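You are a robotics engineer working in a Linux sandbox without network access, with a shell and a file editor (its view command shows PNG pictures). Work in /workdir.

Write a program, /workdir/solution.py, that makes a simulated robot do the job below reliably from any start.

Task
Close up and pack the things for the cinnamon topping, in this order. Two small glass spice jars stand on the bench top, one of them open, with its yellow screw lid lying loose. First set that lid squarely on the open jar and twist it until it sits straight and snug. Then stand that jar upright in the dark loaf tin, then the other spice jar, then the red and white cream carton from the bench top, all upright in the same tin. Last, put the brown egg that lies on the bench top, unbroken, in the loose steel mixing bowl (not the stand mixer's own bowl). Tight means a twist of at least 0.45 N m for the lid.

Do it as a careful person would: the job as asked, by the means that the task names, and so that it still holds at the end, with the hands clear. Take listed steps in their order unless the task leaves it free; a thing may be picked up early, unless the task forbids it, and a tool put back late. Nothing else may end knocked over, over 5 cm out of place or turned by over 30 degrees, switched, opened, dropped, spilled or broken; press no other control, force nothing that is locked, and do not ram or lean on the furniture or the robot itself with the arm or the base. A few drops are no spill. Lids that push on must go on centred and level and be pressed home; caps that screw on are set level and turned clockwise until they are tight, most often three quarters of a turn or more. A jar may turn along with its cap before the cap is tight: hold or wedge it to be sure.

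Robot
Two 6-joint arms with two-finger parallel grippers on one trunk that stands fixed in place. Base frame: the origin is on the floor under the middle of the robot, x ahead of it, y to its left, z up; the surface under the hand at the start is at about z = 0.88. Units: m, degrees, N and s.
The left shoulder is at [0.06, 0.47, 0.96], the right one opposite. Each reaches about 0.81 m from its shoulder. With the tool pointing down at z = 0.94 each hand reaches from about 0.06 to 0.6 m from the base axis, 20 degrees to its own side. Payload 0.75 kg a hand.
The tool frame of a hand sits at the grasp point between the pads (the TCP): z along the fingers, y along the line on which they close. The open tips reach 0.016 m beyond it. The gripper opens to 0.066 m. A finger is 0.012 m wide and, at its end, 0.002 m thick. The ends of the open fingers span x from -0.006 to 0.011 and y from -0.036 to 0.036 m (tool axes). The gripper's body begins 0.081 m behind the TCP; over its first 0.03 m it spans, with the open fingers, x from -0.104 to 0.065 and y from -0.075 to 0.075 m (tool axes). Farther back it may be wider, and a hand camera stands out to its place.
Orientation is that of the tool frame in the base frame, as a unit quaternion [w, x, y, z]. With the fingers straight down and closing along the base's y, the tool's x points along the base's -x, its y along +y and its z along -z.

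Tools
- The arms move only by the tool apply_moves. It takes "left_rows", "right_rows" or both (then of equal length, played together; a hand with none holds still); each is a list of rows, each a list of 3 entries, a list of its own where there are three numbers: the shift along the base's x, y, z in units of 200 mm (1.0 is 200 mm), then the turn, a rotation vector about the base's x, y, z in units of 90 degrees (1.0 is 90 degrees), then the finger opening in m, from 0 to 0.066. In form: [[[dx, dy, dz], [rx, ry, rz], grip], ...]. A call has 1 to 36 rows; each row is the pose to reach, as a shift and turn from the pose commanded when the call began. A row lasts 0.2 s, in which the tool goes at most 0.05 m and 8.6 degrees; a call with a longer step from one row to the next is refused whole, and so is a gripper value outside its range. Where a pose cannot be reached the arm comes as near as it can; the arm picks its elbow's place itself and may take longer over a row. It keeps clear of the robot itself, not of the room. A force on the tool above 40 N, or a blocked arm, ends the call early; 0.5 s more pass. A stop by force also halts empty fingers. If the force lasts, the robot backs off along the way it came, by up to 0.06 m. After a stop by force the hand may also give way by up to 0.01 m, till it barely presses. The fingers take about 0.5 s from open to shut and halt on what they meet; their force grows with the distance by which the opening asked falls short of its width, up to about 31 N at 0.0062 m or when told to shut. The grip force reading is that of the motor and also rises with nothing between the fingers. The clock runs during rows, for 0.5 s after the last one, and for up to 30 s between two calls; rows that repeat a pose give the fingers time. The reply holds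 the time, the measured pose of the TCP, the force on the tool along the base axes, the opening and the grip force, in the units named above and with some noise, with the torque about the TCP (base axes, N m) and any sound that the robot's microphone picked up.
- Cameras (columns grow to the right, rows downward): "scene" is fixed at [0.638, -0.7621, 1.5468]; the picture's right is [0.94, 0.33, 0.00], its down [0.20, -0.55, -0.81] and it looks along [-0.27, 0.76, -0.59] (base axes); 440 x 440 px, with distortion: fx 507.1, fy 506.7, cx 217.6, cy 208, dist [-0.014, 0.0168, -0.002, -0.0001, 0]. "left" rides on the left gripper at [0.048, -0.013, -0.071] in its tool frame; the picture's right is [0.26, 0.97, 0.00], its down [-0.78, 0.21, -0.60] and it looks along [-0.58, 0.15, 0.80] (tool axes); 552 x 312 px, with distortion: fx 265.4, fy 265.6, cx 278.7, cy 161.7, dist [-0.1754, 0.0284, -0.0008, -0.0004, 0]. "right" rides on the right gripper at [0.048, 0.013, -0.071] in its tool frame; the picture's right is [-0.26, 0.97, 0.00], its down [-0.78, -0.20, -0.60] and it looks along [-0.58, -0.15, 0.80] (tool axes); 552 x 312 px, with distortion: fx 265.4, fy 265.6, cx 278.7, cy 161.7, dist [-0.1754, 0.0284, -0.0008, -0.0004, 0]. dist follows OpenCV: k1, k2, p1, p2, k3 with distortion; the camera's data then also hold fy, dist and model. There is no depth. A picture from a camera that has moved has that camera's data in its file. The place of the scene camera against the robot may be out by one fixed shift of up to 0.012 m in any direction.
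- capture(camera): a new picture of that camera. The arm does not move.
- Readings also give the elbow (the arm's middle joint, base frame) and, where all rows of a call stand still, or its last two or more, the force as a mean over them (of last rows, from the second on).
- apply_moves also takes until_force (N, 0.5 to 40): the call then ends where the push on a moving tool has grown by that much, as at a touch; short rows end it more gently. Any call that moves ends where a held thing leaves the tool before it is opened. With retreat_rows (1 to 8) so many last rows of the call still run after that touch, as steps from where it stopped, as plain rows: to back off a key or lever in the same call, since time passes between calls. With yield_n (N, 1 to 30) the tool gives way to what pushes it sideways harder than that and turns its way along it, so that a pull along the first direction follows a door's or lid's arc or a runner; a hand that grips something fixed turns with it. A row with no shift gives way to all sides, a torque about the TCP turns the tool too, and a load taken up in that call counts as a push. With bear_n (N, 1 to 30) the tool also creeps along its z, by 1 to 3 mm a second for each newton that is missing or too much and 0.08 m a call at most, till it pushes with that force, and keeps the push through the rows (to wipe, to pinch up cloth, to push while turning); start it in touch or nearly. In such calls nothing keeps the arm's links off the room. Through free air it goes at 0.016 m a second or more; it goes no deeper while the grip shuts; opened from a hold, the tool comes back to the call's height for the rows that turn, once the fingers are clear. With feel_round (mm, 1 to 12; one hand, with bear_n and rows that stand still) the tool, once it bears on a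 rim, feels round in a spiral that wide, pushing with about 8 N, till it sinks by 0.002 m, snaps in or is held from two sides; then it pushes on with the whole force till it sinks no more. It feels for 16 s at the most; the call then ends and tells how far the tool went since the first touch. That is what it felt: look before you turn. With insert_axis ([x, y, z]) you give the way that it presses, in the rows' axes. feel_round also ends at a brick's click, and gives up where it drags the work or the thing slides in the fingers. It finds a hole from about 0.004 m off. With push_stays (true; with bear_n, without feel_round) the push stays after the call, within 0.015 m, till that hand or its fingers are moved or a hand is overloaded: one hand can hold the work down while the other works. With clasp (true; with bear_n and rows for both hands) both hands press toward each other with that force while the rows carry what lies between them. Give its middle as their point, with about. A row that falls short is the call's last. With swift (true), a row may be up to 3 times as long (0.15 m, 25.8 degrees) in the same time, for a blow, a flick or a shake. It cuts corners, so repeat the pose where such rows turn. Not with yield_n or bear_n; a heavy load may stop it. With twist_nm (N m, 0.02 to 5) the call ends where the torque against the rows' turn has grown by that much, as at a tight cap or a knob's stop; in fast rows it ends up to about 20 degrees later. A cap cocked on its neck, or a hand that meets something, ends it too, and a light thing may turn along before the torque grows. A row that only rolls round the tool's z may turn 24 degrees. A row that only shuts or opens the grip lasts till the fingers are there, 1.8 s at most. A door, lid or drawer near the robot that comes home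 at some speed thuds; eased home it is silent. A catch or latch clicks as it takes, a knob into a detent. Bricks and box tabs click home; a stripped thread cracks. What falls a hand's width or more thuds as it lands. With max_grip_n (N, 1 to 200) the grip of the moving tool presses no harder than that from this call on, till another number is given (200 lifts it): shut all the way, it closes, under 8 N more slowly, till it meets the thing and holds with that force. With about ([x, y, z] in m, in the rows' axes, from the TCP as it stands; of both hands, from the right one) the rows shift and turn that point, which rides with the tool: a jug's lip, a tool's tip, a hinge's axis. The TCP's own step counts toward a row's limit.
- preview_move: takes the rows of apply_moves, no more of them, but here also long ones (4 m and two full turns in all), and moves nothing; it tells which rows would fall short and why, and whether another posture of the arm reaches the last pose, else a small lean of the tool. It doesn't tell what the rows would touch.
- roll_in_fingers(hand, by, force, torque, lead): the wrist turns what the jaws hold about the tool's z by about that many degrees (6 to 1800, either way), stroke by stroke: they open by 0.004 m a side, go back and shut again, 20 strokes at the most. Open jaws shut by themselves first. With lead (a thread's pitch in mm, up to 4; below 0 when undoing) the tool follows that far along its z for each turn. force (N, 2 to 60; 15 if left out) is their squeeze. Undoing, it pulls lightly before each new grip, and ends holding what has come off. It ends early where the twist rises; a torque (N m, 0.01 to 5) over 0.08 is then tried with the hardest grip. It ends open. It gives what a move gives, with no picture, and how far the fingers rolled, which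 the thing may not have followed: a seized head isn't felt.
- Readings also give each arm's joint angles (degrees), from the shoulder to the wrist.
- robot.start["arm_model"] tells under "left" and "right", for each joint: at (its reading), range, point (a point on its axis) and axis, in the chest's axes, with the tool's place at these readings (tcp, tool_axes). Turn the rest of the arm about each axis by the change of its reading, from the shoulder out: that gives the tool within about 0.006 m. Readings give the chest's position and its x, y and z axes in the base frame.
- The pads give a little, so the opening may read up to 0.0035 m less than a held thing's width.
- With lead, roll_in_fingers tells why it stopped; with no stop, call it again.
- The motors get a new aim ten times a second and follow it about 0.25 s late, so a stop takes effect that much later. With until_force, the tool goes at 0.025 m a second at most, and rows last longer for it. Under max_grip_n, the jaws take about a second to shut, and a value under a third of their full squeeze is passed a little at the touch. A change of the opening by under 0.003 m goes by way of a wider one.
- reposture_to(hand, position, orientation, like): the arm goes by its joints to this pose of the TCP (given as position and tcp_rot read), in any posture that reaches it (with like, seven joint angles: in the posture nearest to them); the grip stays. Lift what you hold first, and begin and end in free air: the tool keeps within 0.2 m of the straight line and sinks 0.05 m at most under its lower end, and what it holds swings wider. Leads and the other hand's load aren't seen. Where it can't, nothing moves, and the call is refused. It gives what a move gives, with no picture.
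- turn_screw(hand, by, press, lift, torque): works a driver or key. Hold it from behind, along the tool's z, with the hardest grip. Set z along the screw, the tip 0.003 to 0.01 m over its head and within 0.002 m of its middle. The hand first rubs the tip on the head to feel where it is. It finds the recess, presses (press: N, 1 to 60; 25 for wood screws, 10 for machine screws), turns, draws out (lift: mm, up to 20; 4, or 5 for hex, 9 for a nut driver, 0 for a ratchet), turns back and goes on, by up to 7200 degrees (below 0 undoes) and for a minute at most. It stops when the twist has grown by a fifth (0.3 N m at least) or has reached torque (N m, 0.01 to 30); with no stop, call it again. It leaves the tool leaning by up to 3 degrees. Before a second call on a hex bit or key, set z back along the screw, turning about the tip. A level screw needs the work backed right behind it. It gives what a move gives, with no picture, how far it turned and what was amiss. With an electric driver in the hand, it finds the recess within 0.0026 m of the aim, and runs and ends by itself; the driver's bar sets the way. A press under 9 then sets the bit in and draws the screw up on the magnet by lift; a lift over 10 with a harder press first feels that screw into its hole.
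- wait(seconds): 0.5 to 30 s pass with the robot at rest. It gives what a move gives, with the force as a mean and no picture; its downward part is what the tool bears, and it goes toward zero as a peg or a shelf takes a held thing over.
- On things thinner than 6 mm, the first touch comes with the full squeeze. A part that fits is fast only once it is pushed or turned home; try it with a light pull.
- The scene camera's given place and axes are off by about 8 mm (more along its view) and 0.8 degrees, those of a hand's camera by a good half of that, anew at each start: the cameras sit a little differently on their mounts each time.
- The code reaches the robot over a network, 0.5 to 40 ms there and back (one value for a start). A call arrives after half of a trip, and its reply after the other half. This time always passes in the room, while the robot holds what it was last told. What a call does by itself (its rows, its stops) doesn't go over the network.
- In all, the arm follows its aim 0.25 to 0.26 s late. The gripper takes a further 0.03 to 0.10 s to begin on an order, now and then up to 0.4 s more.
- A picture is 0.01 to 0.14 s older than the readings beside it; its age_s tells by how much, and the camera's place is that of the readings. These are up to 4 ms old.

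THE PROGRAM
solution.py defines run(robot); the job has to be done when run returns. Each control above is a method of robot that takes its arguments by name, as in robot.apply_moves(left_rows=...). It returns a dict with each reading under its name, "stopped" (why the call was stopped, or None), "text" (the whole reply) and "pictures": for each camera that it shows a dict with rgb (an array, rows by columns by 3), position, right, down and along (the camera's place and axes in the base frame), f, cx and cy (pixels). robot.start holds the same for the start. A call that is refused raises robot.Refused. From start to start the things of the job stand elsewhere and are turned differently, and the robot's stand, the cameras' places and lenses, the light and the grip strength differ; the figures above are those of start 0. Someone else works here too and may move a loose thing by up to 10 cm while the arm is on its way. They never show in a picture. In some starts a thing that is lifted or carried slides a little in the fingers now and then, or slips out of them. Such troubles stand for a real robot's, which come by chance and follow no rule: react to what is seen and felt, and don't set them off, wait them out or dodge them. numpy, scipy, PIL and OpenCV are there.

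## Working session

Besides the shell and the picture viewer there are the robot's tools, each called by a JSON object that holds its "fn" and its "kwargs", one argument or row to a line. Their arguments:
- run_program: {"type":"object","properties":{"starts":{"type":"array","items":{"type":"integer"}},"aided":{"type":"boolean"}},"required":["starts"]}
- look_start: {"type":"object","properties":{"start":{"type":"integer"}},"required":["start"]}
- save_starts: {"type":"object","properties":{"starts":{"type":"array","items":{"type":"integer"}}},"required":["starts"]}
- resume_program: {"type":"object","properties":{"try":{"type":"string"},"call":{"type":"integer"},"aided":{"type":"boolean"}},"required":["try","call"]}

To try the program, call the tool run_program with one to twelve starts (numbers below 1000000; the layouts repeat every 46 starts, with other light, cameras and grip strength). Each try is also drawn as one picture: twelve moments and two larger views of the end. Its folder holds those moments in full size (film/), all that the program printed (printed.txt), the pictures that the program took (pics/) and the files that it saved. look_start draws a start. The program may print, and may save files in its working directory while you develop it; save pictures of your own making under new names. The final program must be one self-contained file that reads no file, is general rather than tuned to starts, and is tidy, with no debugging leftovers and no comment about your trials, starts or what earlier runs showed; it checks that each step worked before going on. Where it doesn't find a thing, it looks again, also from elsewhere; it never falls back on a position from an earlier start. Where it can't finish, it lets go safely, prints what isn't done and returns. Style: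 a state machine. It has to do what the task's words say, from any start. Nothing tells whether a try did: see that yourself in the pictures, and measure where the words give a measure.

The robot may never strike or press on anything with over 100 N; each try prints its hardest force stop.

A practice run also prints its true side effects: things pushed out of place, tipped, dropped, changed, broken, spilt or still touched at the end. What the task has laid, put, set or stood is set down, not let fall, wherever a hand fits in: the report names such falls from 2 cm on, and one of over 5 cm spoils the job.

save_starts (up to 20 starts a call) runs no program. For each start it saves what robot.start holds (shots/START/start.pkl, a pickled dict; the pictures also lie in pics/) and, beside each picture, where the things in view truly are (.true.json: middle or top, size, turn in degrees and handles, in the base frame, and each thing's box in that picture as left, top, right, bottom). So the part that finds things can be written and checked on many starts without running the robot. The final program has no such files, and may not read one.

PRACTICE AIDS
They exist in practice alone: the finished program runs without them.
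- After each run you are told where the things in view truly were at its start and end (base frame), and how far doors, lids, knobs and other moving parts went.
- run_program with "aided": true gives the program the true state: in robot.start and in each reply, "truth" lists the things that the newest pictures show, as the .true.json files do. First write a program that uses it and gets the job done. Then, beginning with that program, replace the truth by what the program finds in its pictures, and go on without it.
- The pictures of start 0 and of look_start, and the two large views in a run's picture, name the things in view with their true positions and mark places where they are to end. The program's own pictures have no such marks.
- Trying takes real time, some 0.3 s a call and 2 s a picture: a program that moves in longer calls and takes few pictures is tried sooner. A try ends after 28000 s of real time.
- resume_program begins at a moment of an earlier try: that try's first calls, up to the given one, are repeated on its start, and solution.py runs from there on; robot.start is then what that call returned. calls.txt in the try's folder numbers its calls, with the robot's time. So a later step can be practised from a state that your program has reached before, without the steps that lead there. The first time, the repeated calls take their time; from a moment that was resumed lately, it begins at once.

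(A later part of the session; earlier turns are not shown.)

View /workdir/m1.png

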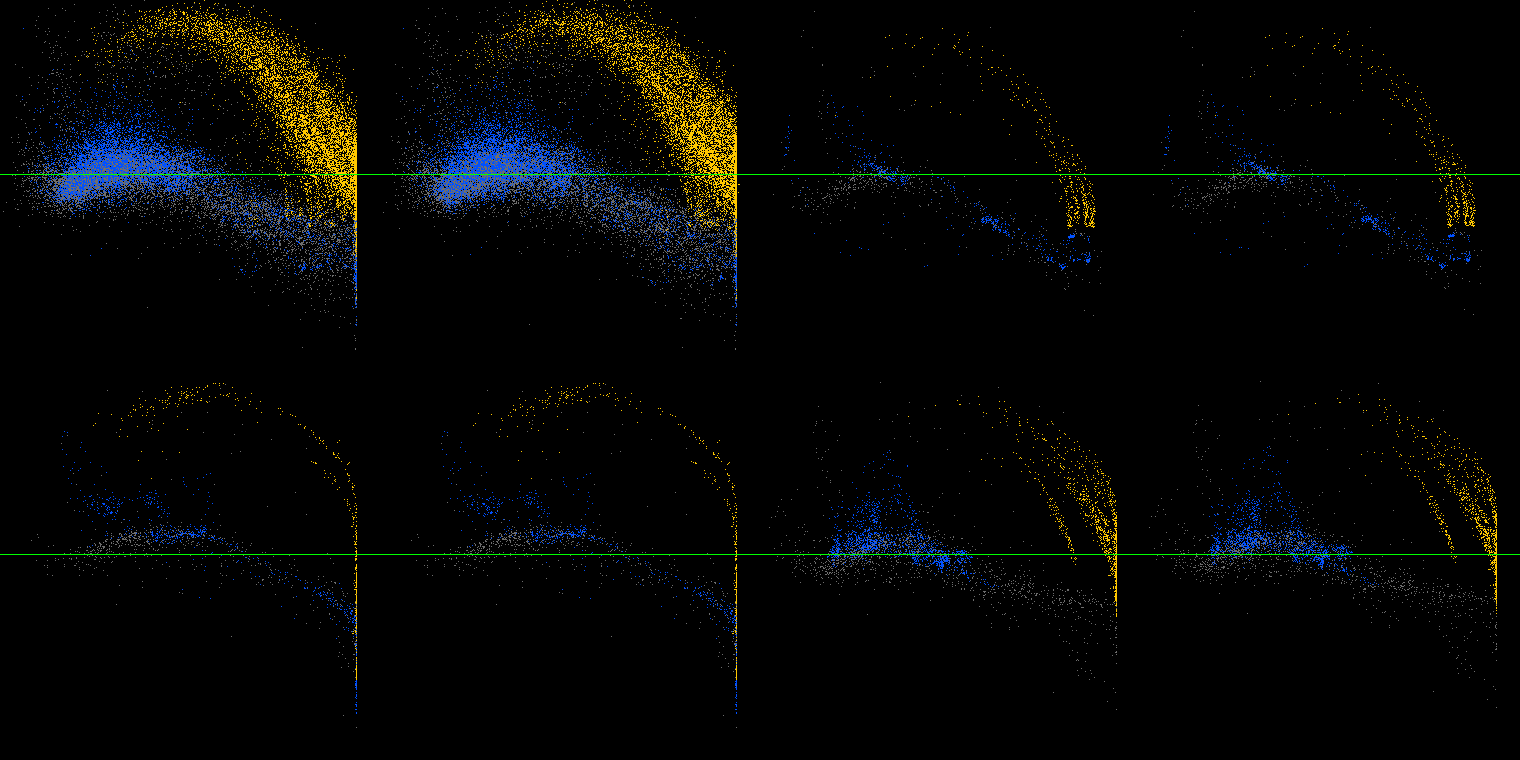

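```bash
cd /workdir && wc -l src/*.py && cat src/p1_base.py
```

```text
  286 src/p1_base.py
   71 src/p2_calib.py
  112 src/p3_shapes.py
  196 src/p4_vision.py
  136 src/p5_hand.py
  417 src/p6_plan.py
  190 src/p7_scout.py
  461 src/p8_job.py
 1869 total
"""Cap the open spice jar, pack both jars and the cream carton in the loaf tin, put the egg in the bowl.

The program first calibrates both arms from their own cameras, then finds the things by fitting their
known shapes to the pictures, and works through the job as a state machine in which every state
checks its result. All poses are true poses in the base frame unless they are called "read".
"""
import collections
import contextlib
import copy
import itertools

import cv2
import numpy as np
from scipy.spatial.transform import Rotation

HANDS = ("left", "right")
UP = np.array([0.0, 0.0, 1.0])
BENCH = 0.88
OPEN = 0.066
TABLE = 81


# ---------------------------------------------------------------------------------------------
# Geometry: a pose is a 4 x 4 matrix, and many helpers also take stacks of them
# ---------------------------------------------------------------------------------------------

def turn(vector):
    return cv2.Rodrigues(np.asarray(vector, float))[0]


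def turn_vector(matrix):
    return Rotation.from_matrix(matrix).as_rotvec()


def make_pose(position, axes=np.eye(3)):
    pose = np.zeros(np.broadcast_shapes(np.shape(position)[:-1], np.shape(axes)[:-2]) + (4, 4))
    pose[..., :3, :3], pose[..., :3, 3], pose[..., 3, 3] = axes, position, 1.0
    return pose


def nearest_rotation(matrix):
    u, _, vt = np.linalg.svd(matrix)
    return u @ vt


def tool_axes(heading, lean, roll=0.0):
    """Fingers leaning from straight down toward a heading, the hand camera on the trailing side."""
    return Rotation.from_euler("ZYZ", [heading, 180.0 - lean, roll], degrees=True).as_matrix()


def apply(pose, points):
    return np.asarray(points) @ pose[:3, :3].T + pose[:3, 3]


def shifted(pose, shift):
    return make_pose(pose[..., :3, 3] + shift, pose[..., :3, :3])


def backed(tool, distance):
    return shifted(tool, -distance * tool[..., :3, 2])


def yawed(degrees):
    return turn(UP * np.radians(degrees))


def difference(goal, pose):
    """The shift and the turn, along and about the base axes, that lead from pose to goal."""
    return goal[:3, 3] - pose[:3, 3], turn_vector(goal[:3, :3] @ pose[:3, :3].T)


def between(start, end, step, step_degrees):
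    """Evenly spaced poses after start, up to and with end."""
    shift, rotation = difference(end, start)
    count = int(np.ceil(max(norm(shift) / step, np.degrees(norm(rotation)) / step_degrees, 1e-6)))
    return [make_pose(start[:3, 3] + shift * k / count, turn(rotation * k / count) @ start[:3, :3])
            for k in range(1, count + 1)]


def norm(vectors):
    return np.linalg.norm(vectors, axis=-1)


def unit(vectors):
    return vectors / np.maximum(norm(vectors), 1e-12)[..., None]


def bearing(vector):
    return np.degrees(np.arctan2(vector[1], vector[0]))


def toward(heading):
    return np.array([np.cos(np.radians(heading)), np.sin(np.radians(heading)), 0.0])


def wrapped(degrees, period=360.0):
    return (degrees + period / 2) % period - period / 2


def ring(radius, height, count=36):
    angles = np.arange(count) * 2 * np.pi / count
    return np.stack([radius * np.cos(angles), radius * np.sin(angles), np.full(count, height)], 1)


# ---------------------------------------------------------------------------------------------
# The model of an arm and of its camera
# ---------------------------------------------------------------------------------------------

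def read_tool(readings, name):
    w, x, y, z = readings[name + "_tcp_rot"]
    return make_pose(readings[name + "_position"], Rotation.from_quat([x, y, z, w]).as_matrix())


def read_camera(picture):
    axes = np.stack([picture["right"], picture["down"], picture["along"]], 1)
    return make_pose(picture["position"], nearest_rotation(axes))


class Arm:
    """Kinematics of one arm, with the errors of its joint readings and of its camera's mount."""

    JOINTS = [0, 1, 3, 4, 5, 6]
    SLACK = 0.003
    ERROR_SPREAD = np.r_[np.radians([0.35, 0.35, 0.35, 1.8, 1.8, 2.5]), [0.003] * 3, np.radians([0.35] * 3)]

    def __init__(self, name, start):
        model, chest = start["arm_model"][name], np.array(start["chest position"])
        self.name = name
        self.zero = np.radians(model["at"])[self.JOINTS]
        self.limits = np.radians(model["range"])[self.JOINTS] + np.radians([3.0, -3.0])
        self.points = np.array(model["point"])[self.JOINTS] + chest
        self.axes = unit(np.array(model["axis"])[self.JOINTS])
        self.tool = make_pose(model["tcp"] + chest, nearest_rotation(np.array(model["tool_axes"]).T))
        self.tool, self.axes, self.points = self.chain(np.zeros(6))
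        self.zero = np.zeros(6)
        self.shoulder = self.points[1]
        self.mount = np.linalg.inv(read_tool(start, name)) @ read_camera(start["pictures"][name])
        self.errors = np.zeros(12)

    def chain(self, angles):
        """The tool's pose, and the axis and a point of each joint."""
        pose, axes, points = np.eye(4), [], []
        for axis, point, angle in zip(self.axes, self.points, angles - self.zero):
            axes.append(pose[:3, :3] @ axis)
            points.append(apply(pose, point))
            rotation = turn(axis * angle)
            pose = pose @ make_pose(point - rotation @ point, rotation)
        return pose @ self.tool, np.array(axes), np.array(points)

    def forward(self, angles):
        return self.chain(angles)[0]

    def postures(self, goals):
        """Joint angles for poses, with the elbow up, and how much further the arm could stretch there."""
        upper, lower = self.points[2] - self.shoulder, self.points[4] - self.points[2]
        axes = goals[..., :3, :3] @ self.tool[:3, :3].T
        wrist = goals[..., :3, 3] + axes @ (self.points[4] - self.tool[:3, 3]) - self.shoulder
        a, b = norm(upper), norm(lower)
        c = np.clip(norm(wrist), 0.1, a + b - 1e-9)
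        heading, rise = np.arctan2(wrist[..., 1], wrist[..., 0]), np.arcsin(unit(wrist)[..., 2])
        pitch = np.arctan2(upper[2], upper[0]) - rise - np.arccos((a * a + c * c - b * b) / (2 * a * c))
        forearm = np.arctan2(lower[2], lower[0]) - rise + np.arccos((b * b + c * c - a * a) / (2 * b * c))
        rest = Rotation.from_euler("YZ", -np.stack([forearm, heading], -1)).as_matrix() @ axes
        roll, bend = np.arctan2(rest[..., 1, 2], rest[..., 0, 2]), np.arccos(np.clip(rest[..., 2, 2], -1, 1))
        spin = np.arctan2(rest[..., 1, 0] - rest[..., 0, 1], rest[..., 0, 0] + rest[..., 1, 1]) - roll
        angles = np.stack([heading, pitch, forearm - pitch, roll, bend, wrapped(spin, 2 * np.pi)], -1)
        return angles * np.sign(self.axes.sum(1)), a + b - norm(wrist)

    def inverse(self, goal, near, strict=True):
        """The joint angles for a pose that are nearest to the given ones; None if it is out of reach."""
        angles, spare = self.postures(goal)
        flipped = angles * [1, 1, 1, 1, -1, 1] + [0, 0, 0, np.pi, 0, np.pi]
        angles = near + min((wrapped(option - near, 2 * np.pi) for option in (angles, flipped)), key=norm)
        return angles if not strict or (spare > self.SLACK and self.leeway(angles) > 0) else None

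    def leeway(self, angles):
        """How near the joints come to their limits."""
        return np.minimum(angles - self.limits[:, 0], self.limits[:, 1] - angles).min(-1)

    def correction(self, read_angles):
        """What turns a pose that is read at these joint angles into the true one."""
        return self.forward(read_angles + self.errors[:6]) @ np.linalg.inv(self.forward(read_angles))

    def mount_error(self):
        return make_pose(self.errors[6:9], turn(self.errors[9:]))


def ramp(values, low, high):
    return np.clip((values - low) / (high - low), 0.0, 1.0)


def colour_maps(rgb):
    """How well each pixel fits each colour. The tint is about zero for grey things in warm light."""
    red, green, blue = np.log(rgb + 8).transpose(2, 0, 1)
    tint, light = red - green - 0.29 * (green - blue) - 0.08, rgb[..., 0]
    clipped = 0.22 * ramp(light, 225, 252) * ramp(rgb[..., 1], 220, 195)
    return {"yellow": ramp(tint, -0.08, -0.18) * ramp(green - blue, 0.3, 0.55) * ramp(light, 50, 100),
            "brown": ramp(tint + clipped, 0.04, 0.16) * ramp(tint, 0.75, 0.55) * ramp(light, 80, 140),
            "red": ramp(tint, 0.4, 0.7) * ramp(light, 25, 50)}


class View:
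    """A picture of a hand camera, with the camera's true pose."""

    def __init__(self, picture, arm, read_angles, opening):
        self.arm, self.read_angles, self.opening = arm, read_angles, opening
        self.rgb = np.asarray(picture["rgb"])
        self.lens = np.array([[picture["f"], 0, picture["cx"]],
                              [0, picture.get("fy", picture["f"]), picture["cy"]], [0, 0, 1]])
        self.distortion = np.asarray(picture.get("dist", np.zeros(5)), float)
        self.read_pose = read_camera(picture)
        self.update()
        smooth = cv2.GaussianBlur(self.rgb.astype(np.float32), (0, 0), 0.7)
        self.channels = smooth @ np.float32([[0.4, 1.5, 0.0], [0.45, -1.5, 0.8], [0.15, 0.0, -0.8]])
        self.colours = colour_maps(smooth)
        self.fingers, self.other_hand = self.finger_mask(4), []

    def update(self):
        seat = self.arm.correction(self.read_angles) @ self.read_pose
        self.pose = seat @ self.arm.mount_error()
        self.position = self.pose[:3, 3]
        self.tool = seat @ np.linalg.inv(self.arm.mount)

    def project(self, points):
        """Pixels of points; those behind or far beside the camera land outside the picture."""
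        local = (np.asarray(points) - self.position) @ self.pose[:3, :3]
        flat = local[..., :2] / np.maximum(local[..., 2:], 1e-4)
        flat = flat * np.minimum(1.0, 2.5 / np.maximum(norm(flat), 1e-9))[..., None]
        x, y = flat[..., 0], flat[..., 1]
        k1, k2, p1, p2, k3 = self.distortion
        r2 = x * x + y * y
        radial = 1 + r2 * (k1 + r2 * (k2 + r2 * k3))
        u = x * radial + 2 * p1 * x * y + p2 * (r2 + 2 * x * x)
        v = y * radial + p1 * (r2 + 2 * y * y) + 2 * p2 * x * y
        return np.stack([u, v], -1) * np.diag(self.lens)[:2] + self.lens[:2, 2]

    def local_rays(self, pixels):
        flat = cv2.undistortPointsIter(np.asarray(pixels, float).reshape(-1, 1, 2), self.lens, self.distortion,
                                       None, None, (cv2.TERM_CRITERIA_COUNT, 40, 0)).reshape(-1, 2)
        return unit(np.c_[flat, np.ones(len(flat))])

    def outline(self, points, margin=0):
        """Mask of what the convex body with these points covers."""
        mask = np.zeros(self.rgb.shape[:2], np.uint8)
        hull = cv2.convexHull(np.round(self.project(points)).astype(np.int32))
        cv2.fillConvexPoly(mask, hull, 1)
        if margin:
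            cv2.polylines(mask, [hull], True, 1, 2 * margin)
        return mask > 0

    def finger_mask(self, margin):
        gap = self.opening / 2 + 0.0015
        return np.any([self.outline(apply(self.tool, (block + [0, gap, 0]) * [1, side, 1]), margin)
                       for side in (-1, 1) for block in FINGER_BLOCKS], 0)

    def shows(self, pixels, blocked):
        """Which of the pixels lie in the picture and are not blocked."""
        spots = np.clip(np.round(pixels).astype(int), 2, np.array(blocked.shape[::-1]) - 3)
        return (norm(spots - pixels) < 1) & ~blocked[spots[..., 1], spots[..., 0]]

    def may_show(self, thing):
        return self.shows(self.project(apply(thing.pose, thing.shape.points)), self.fingers).mean() > 0.15

    def hidden(self, thing, others):
        """Mask of the fingers, and of the other hand and the other things where they stand before a thing."""
        mask = self.fingers.copy()
        for points in self.other_hand:
            if norm(points.mean(0) - self.position) < norm(thing.middle() - self.position) - 0.02:
                mask |= self.outline(points, 8)
        for other in filter(self.may_show, others):
            points = apply(other.pose, other.shape.points)
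            if other.holds(thing):
                mask |= self.outline(points) & ~self.outline(apply(other.pose, other.shape.parts[1].points))
            elif thing.holds(other) or norm(other.middle() - self.position) < norm(thing.middle() - self.position):
                mask |= self.outline(points, 2) & (thing.pose[2, 3] < points[:, 2].max() - 0.015)
        return mask


def finger_block(*sections):
    """Points of a piece of a finger, between sections of (z, lowest x, highest x, thickness)."""
    return np.array([[x, y, z] for z, x_low, x_high, thickness in np.linspace(*sections, 5)
                     for x in (x_low, x_high) for y in (0.0, thickness)])


FINGER_BLOCKS = [finger_block((0.016, -0.006, 0.006, 0.002), (-0.045, -0.019, 0.026, 0.020)),
                 finger_block((-0.045, -0.019, 0.026, 0.020), (-0.085, -0.030, 0.026, 0.035))]
```

```bash
cd /workdir && cat src/p3_shapes.py src/p4_vision.py
```

```text
# ---------------------------------------------------------------------------------------------
# The shapes of the things, each standing on the origin of its own frame
# ---------------------------------------------------------------------------------------------

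def lathe(profile, half_x=0.0, half_y=0.0):
    """Points of a body: a profile of (radius, height) swept round a rectangle, or round a point."""
    rings = [ring(radius, height, 32) @ turn(UP * np.pi / 32).T for radius, height in profile]
    return np.concatenate([points + np.sign(points) * [half_x, half_y, 0.0] for points in rings])


class Part:
    """A convex piece whose outline shows between two heights, or a rim that shows all round."""

    def __init__(self, points, colour=None, heights=(-1.0, 1.0), rim=False):
        self.points, self.colour, self.heights, self.rim = points, colour, heights, rim


class Shape:
    """What a thing looks like (parts), a spot to find it by (mark: colour, height, radius), the score that
    its outline may get by chance, and the room it takes: a profile round a rectangle with these half
    sides, solid or a thin wall."""

    def __init__(self, parts, profile, half=(0.0, 0.0), hollow=False, mark=None, symmetry=0, chance=0.41):
        self.parts, self.profile, self.half = parts, np.array(profile), np.array(half)
        self.hollow, self.mark, self.symmetry, self.chance = hollow, mark, symmetry, chance
        self.points = np.concatenate([part.points for part in parts])
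        self.height = self.points[:, 2].max()
        self.middle = UP * self.height / 2
        levels = np.linspace(0.0, self.height, int(self.height / 0.016) + 2)
        radii = np.interp(levels, self.profile[:, 1], self.profile[:, 0])
        skin = lathe(zip(radii, levels), *half)[::2]
        self.skin = np.c_[skin, np.zeros(len(skin))]

    def rests(self):
        """The ways in which the thing may come to rest: as it should, or, if it is tall, with its top along x."""
        lying = make_pose([-self.height / 2, 0.0, self.points[:, 0].max()], turn([0.0, np.pi / 2, 0.0]))
        return [np.eye(4), lying] if self.height > 0.08 and not self.hollow else [np.eye(4)]

    def distance(self, points):
        """From points, given in the thing's own frame, to its surface; below zero inside it."""
        beyond = np.abs(points[..., :2]) - self.half
        radius = norm(np.maximum(beyond, 0.0)) + np.minimum(beyond.max(-1), 0.0)
        if not self.hollow:
            beyond = np.stack([radius - self.profile[:, 0].max(),
                               np.abs(points[..., 2] - self.height / 2) - self.height / 2], -1)
            return norm(np.maximum(beyond, 0.0)) + np.minimum(beyond.max(-1), 0.0)
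        offsets = np.stack([radius, points[..., 2]], -1)[..., None, :] - self.profile[:-1]
        sides = np.diff(self.profile, axis=0)
        along = np.clip((offsets * sides).sum(-1) / (sides ** 2).sum(-1), 0.0, 1.0)
        return norm(offsets - along[..., None] * sides).min(-1) - 0.002


def lid_part(height):
    return Part(lathe([(0.0192, height), (0.0192, height + 0.017), (0.0182, height + 0.018)]), "yellow")


def egg_points():
    """The egg lies along x with its pointed end a little down."""
    angles = np.linspace(0.1, np.pi - 0.1, 13)
    standing = lathe(zip(0.021 * np.sin(angles) * (1 - 0.15 * np.cos(angles)), 0.0285 * np.cos(angles)))
    return standing[:, [2, 0, 1]] @ turn([0.0, 0.14, 0.0]).T + 0.0195 * UP


JAR_BODY = Part(lathe([(0.014, 0.0), (0.0217, 0.008), (0.0217, 0.074)]), heights=(-1.0, 0.072))
JAR_NECK = Part(lathe([(0.0165, 0.082), (0.0165, 0.0995)]), heights=(0.084, 1.0))
TIN_CORE = (0.106, 0.046)
TIN_PROFILE = [(-0.046, 0.002), (-0.001, 0.002), (0.013, 0.068), (0.018, 0.068)]
BOWL_PROFILE = [(0.0, 0.002), (0.038, 0.002), (0.059, 0.019), (0.076, 0.044), (0.086, 0.072),
                (0.09, 0.093), (0.094, 0.093)]

LID = Shape([lid_part(0.0)], [(0.0195, 0.0)], mark=("yellow", 0.012, 0.018), chance=0.28)
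OPEN_JAR = Shape([JAR_BODY, JAR_NECK], [(0.0215, 0.0)], mark=("brown", 0.063, 0.018))
LIDDED_JAR = Shape([JAR_BODY, lid_part(0.088)], [(0.0215, 0.0)], mark=("yellow", 0.1, 0.018))
JAR = Shape([JAR_BODY, lid_part(0.085)], [(0.0215, 0.0)], mark=("yellow", 0.097, 0.018))
CARTON = Shape([Part(lathe([(0.001, 0.0), (0.001, 0.1225)], 0.0257, 0.0257)),
                Part(lathe([(0.013, 0.1265), (0.013, 0.136)]), "yellow")],
               [(0.0015, 0.0)], (0.027, 0.027), mark=("red", 0.12, 0.03), symmetry=90)
EGG = Shape([Part(egg_points(), "brown")], [(0.0215, 0.0)], (0.007, 0.0), mark=("brown", 0.02, 0.02),
            symmetry=360, chance=0.28)
TIN = Shape([Part(lathe([(0.0195, 0.067)], *TIN_CORE), rim=True), Part(lathe([(0.0115, 0.069)], *TIN_CORE), rim=True),
             Part(lathe([(0.001, 0.0), (0.0195, 0.067)], *TIN_CORE), heights=(-1.0, 0.06))],
            TIN_PROFILE, TIN_CORE, hollow=True, symmetry=180, chance=0.53)
BOWL = Shape([Part(lathe([(0.096, 0.094)]), rim=True), Part(lathe([(0.0885, 0.0905)]), rim=True),
              Part(lathe(BOWL_PROFILE[1:-1]), heights=(-1.0, 0.085))], BOWL_PROFILE, hollow=True)


class Thing:
    def __init__(self, shape, pose, score=0.0):
        self.shape, self.pose, self.score = shape, pose, score

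    def middle(self):
        return apply(self.pose, self.shape.middle)

    def foot(self):
        return apply(self.pose, self.shape.points)[:, 2].min()

    def top(self):
        return apply(self.pose, self.shape.points)[:, 2].max()

    def distance(self, points):
        return self.shape.distance((points - self.pose[:3, 3]) @ self.pose[:3, :3])

    def upright(self):
        return self.pose[2, 2] > 0.95

    def holds(self, other):
        """Whether this is a vessel with the other thing in it."""
        x, y, z = np.abs((other.middle() - self.pose[:3, 3]) @ self.pose[:3, :3])
        beyond = norm(np.maximum([x, y] - self.shape.half, 0.0))
        return self.shape.hollow and beyond < 0.7 * self.shape.profile[-1, 0] and z < other.shape.height / 2 + 0.04


# ---------------------------------------------------------------------------------------------
# Fitting a shape to the edges in pictures
# ---------------------------------------------------------------------------------------------

def sample(image, pixels):
    pixels = pixels.astype(np.float32)
    return cv2.remap(image, pixels[..., 0], pixels[..., 1], cv2.INTER_LINEAR, borderMode=cv2.BORDER_REPLICATE)


def contour(view, thing, blocked):
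    """For each part, points of its outline that the view shows: (part, points, pixels, inward normals)."""
    eye, found = (view.position - thing.pose[:3, 3]) @ thing.pose[:3, :3], []
    for part in sorted(thing.shape.parts, key=lambda part: norm(part.points.mean(0) - eye)):
        local = (apply(thing.pose, part.points) - view.position) @ view.pose[:3, :3]
        if local[:, 2].min() < 0.01:
            continue
        flat = (local[:, :2] / local[:, 2:]).astype(np.float32)
        order = cv2.convexHull(flat, returnPoints=False)[:, 0]
        order = np.r_[order, order[0]]
        run = np.r_[0.0, np.cumsum(norm(np.diff(flat[order], axis=0)))]
        marks = np.linspace(0.0, run[-1], int(np.clip(run[-1] * view.lens[0, 0] / 4, 12, 72)), endpoint=False)
        own = np.stack([np.stack([np.interp((marks + shift) % run[-1], run, axis) for axis in part.points[order].T], 1)
                        for shift in (-0.004, 0.0, 0.004)])
        points = apply(thing.pose, own)
        before, pixels, after = view.project(points)
        normals = unit(after - before) @ np.array([[0.0, 1.0], [-1.0, 0.0]])
        shown = (own[1, :, 2] > part.heights[0]) & (own[1, :, 2] < part.heights[1]) & view.shows(pixels, blocked)
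        if shown.sum() >= 4:
            found.append((part, points[1, shown], pixels[shown], normals[shown]))
        if not thing.shape.hollow:
            blocked = blocked | view.outline(points[1], 2)
    return found


def edge_profiles(view, colour, pixels, normals, offsets):
    """How clearly an edge crosses each normal at each of the evenly spaced offsets, from 0 to 1."""
    lines = pixels[:, None] + offsets[:, None] * normals[:, None]
    aside = 1.2 * normals[:, None, ::-1] * [1, -1]
    one, other = sample(view.channels, lines + aside), sample(view.channels, lines - aside)
    level = (one[..., 0] + other[..., 0]) / 2 + 25
    across = norm(np.gradient(one + other, offsets, axis=1)) / 2
    strength = across ** 2 / (across ** 2 + 3 * (norm(one - other) / 2.4) ** 2 + (0.035 * level) ** 2)
    peaks = (across >= np.roll(across, 1, 1)) & (across > np.roll(across, -1, 1))
    peaks[:, [0, -1]] = False
    if colour:
        inside, outside = (sample(view.colours[colour], lines + side * normals[:, None]) for side in (2.5, -2.5))
        strength *= (0.35 + 0.65 * inside) * (1 - 0.8 * outside)
    return (strength * peaks).astype(np.float32)


def twisted(pose, centre, twist):
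    rotation = turn(twist[3:])
    return make_pose(centre + twist[:3] + rotation @ (pose[:3, 3] - centre), rotation @ pose[:3, :3])


def edge_tables(thing, views, masks, moves):
    """For every outline point: its view, how many table cells it shifts with each move, and its table
    of edges near that point, each edge smeared as wide as the search is coarse."""
    rows, cells = [], np.linspace(-1.0, 1.0, TABLE)
    for number, (view, blocked) in enumerate(zip(views, masks)):
        for part, points, pixels, normals in contour(view, thing, blocked):
            shifts = moves[:, None, :3] + np.cross(moves[:, None, 3:], points - thing.middle())
            slopes = ((view.project(points + 0.01 * shifts) - pixels) * normals).sum(-1).T / 0.01
            blur = np.hypot(0.7, 0.0006 * view.lens[0, 0] / norm(thing.middle() - view.position))
            reach = np.abs(slopes).sum(1).max() + 4 * blur
            offsets = np.linspace(-reach, reach, 2 * int(max(reach / 0.7, TABLE // 4)) + 1)
            edges = edge_profiles(view, part.colour, pixels, normals, offsets)
            smear = np.exp(-0.5 * ((cells[:, None] * reach - offsets) / max(blur, reach / 14)) ** 2)
            table = np.cbrt(edges ** 3 @ (smear.T ** 3).astype(np.float32))
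            rows.append((np.full(len(points), number), slopes * (TABLE // 2) / reach, np.minimum(table, 1.0)))
    return [np.concatenate(column) for column in zip(*rows)]


def fit(thing, views, moves, others=(), rounds=(1.0, 0.3, 0.08)):
    """The thing moved to where its outline lies best on edges, within the given twists either way.
    Its score is the share of the outline that has edges; it is low where little of it is in view."""
    views = sorted((view for view in views if view.may_show(thing)),
                   key=lambda view: norm(view.position - thing.middle()))[:8]
    masks = [view.hidden(thing, others) for view in views]
    thing, random = Thing(thing.shape, thing.pose), np.random.default_rng(0)
    for scale in rounds:
        tables = edge_tables(thing, views, masks, moves * scale)
        if not tables:
            return Thing(thing.shape, thing.pose)
        _, slopes, table = tables
        best, starts = np.zeros(len(moves)), np.arange(len(table)) * TABLE + TABLE // 2 + 0.5
        for spread in (1.0, 0.35, 0.12):
            trials = np.clip(best + spread * random.uniform(-1, 1, (50 * len(moves) + 50, len(moves))), -1, 1)
            trials[0] = best
            sums = table.ravel()[(starts + trials @ slopes.T).astype(int)].sum(1)
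            best = trials[np.argmax(sums - 0.5 * (trials ** 2).sum(1))]
        thing.pose = twisted(thing.pose, thing.middle(), best @ moves * scale)
        thing.score = sums.max() / (len(table) + 12)
    return thing


def bench_moves(shift, degrees=0.0, rise=0.0):
    """The twists by which a thing on the bench may be off."""
    moves = np.diag([shift, shift, rise, 0.0, 0.0, np.radians(degrees)])
    return moves[moves.any(1)]


# ---------------------------------------------------------------------------------------------
# Finding things: the pictures are laid over each other as plans of the bench
# ---------------------------------------------------------------------------------------------

class Plan:
    """A grid over a part of the bench, with rows along x and columns along y."""

    CELL = 0.003

    def __init__(self, views, bench, centre=(0.52, 0.0), half=(0.36, 0.62)):
        self.views, self.bench = views, bench
        spans = [np.arange(middle - reach, middle + reach, self.CELL) for middle, reach in zip(centre, half)]
        self.cells = np.stack(np.meshgrid(*spans, [bench], indexing="ij"), -1)[:, :, 0].astype(np.float32)

    def mean(self, height, measure):
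        """The mean over the views of a measure, taken from the view and the pixels of the cells."""
        total, count = np.zeros(self.cells.shape[:2], np.float32), 0.5
        for view in self.views:
            pixels = view.project(self.cells + height * UP)
            weight = view.shows(pixels, view.fingers) / (1 + (norm(self.cells - view.position) / 0.5) ** 4)
            total, count = total + weight * measure(view, pixels), count + weight
        return total / count

    def spots(self, colour, height, radius):
        """How much more of the colour lies within the radius than round it."""
        def contrast(view, pixels):
            share = sample(view.colours[colour], pixels)
            inner, outer = (cv2.GaussianBlur(share, (0, 0), size * radius / self.CELL) for size in (0.5, 1.3))
            return inner - outer
        return self.mean(height, contrast)

    def edges(self, height):
        """Edges as complex numbers with twice the angle of their normals."""
        def edge(view, pixels):
            level = np.log(sample(view.channels[..., 0], pixels) + 25)
            slope = cv2.Sobel(level, cv2.CV_32F, 0, 1) + 1j * cv2.Sobel(level, cv2.CV_32F, 1, 0)
            return slope ** 2 / (np.abs(slope) ** 2 + 0.5)
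        return self.mean(height, edge)

    def rim_match(self, edges, rim):
        """How well the edges run along a closed line of points, laid about each cell."""
        ends = np.roll(rim, 1, 0)
        half = int(norm(rim[:, :2]).max() / self.CELL) + 3
        pattern = np.zeros((2 * half + 1, 2 * half + 1, 2), np.float32)
        for one, other in zip(rim[:, :2], ends[:, :2]):
            angle = 2 * np.arctan2(*(other - one)[::-1]) + np.pi
            line = [tuple(np.round(point[::-1] / self.CELL + half).astype(int).tolist()) for point in (one, other)]
            cv2.line(pattern, *line, (np.cos(angle), np.sin(angle)), 2)
        pattern /= norm(pattern).sum()
        return sum(cv2.filter2D(part.astype(np.float32), -1, pattern[..., k], borderType=cv2.BORDER_CONSTANT)
                   for k, part in enumerate((edges.real, edges.imag)))

    def peaks(self, votes, count):
        highest = np.argwhere((votes > 0.02) & (votes >= cv2.dilate(votes, np.ones((11, 11)))))
        return sorted(map(tuple, highest), key=lambda cell: -votes[cell])[:count]

    def guesses(self, shape, rest, count):
        """Likely poses of a shape that rests in the given way, in groups that share one sighting."""
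        if shape.hollow:
            rim = (shape.parts[0].points + shape.parts[1].points) / 2
            edges, turns = self.edges(rim[0, 2]), [yawed(yaw) for yaw in range(0, shape.symmetry + 1, 4)]
            votes = np.array([self.rim_match(edges, rim @ axes.T) for axes in turns])
            return [[make_pose(self.cells[cell], turns[votes[:, cell[0], cell[1]].argmax()])]
                    for cell in self.peaks(votes.max(0), count)]
        colour, height, radius = shape.mark
        standing = rest[2, 2] > 0.9
        marks = apply(rest, [height * UP] if standing else [height * UP, (shape.height - height) * UP])
        turns = [yawed(yaw) for yaw in range(0, max(shape.symmetry, 1) if standing else 360, 30)]
        return [[make_pose(self.cells[cell] - axes @ (mark * [1, 1, 0]), axes) @ rest
                 for axes in turns for mark in marks]
                for cell in self.peaks(self.spots(colour, marks[0, 2], radius), count)]

    def find(self, shape, others, rest):
        """The fits of the shape at its likely places, where it stands clear of the other things."""
        fits = []
        for group in map(np.array, self.guesses(shape, rest, 4)):
            degrees = 18.0 if len(group) > 1 else 6.0 if shape.symmetry else 0.0
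            for shift in (0.024, 0.01):
                moves = bench_moves(shift, degrees)
                tries = [fit(Thing(shape, pose), self.views, moves, others, (1.0, 0.4)) for pose in group]
                best = np.argmax([thing.score for thing in tries])
                group = shifted(group, (tries[best].pose - group[best])[:3, 3])
            thing = fit(tries[best], self.views, bench_moves(0.006, degrees / 2, 0.005), others)
            if not any(other.distance(thing.middle()) < 0.008 for other in others if not other.shape.hollow):
                fits.append(thing)
        return fits

    def front_edge(self):
        """The x of the bench's front edge: the first long line across the plan."""
        lines = np.clip(self.edges(-0.002).real, 0.0, None).mean(1)
        places = self.cells[:, 0, 0]
        return places[np.argmax(lines * (places > 0.21) * (places < 0.45))] - 0.01
```

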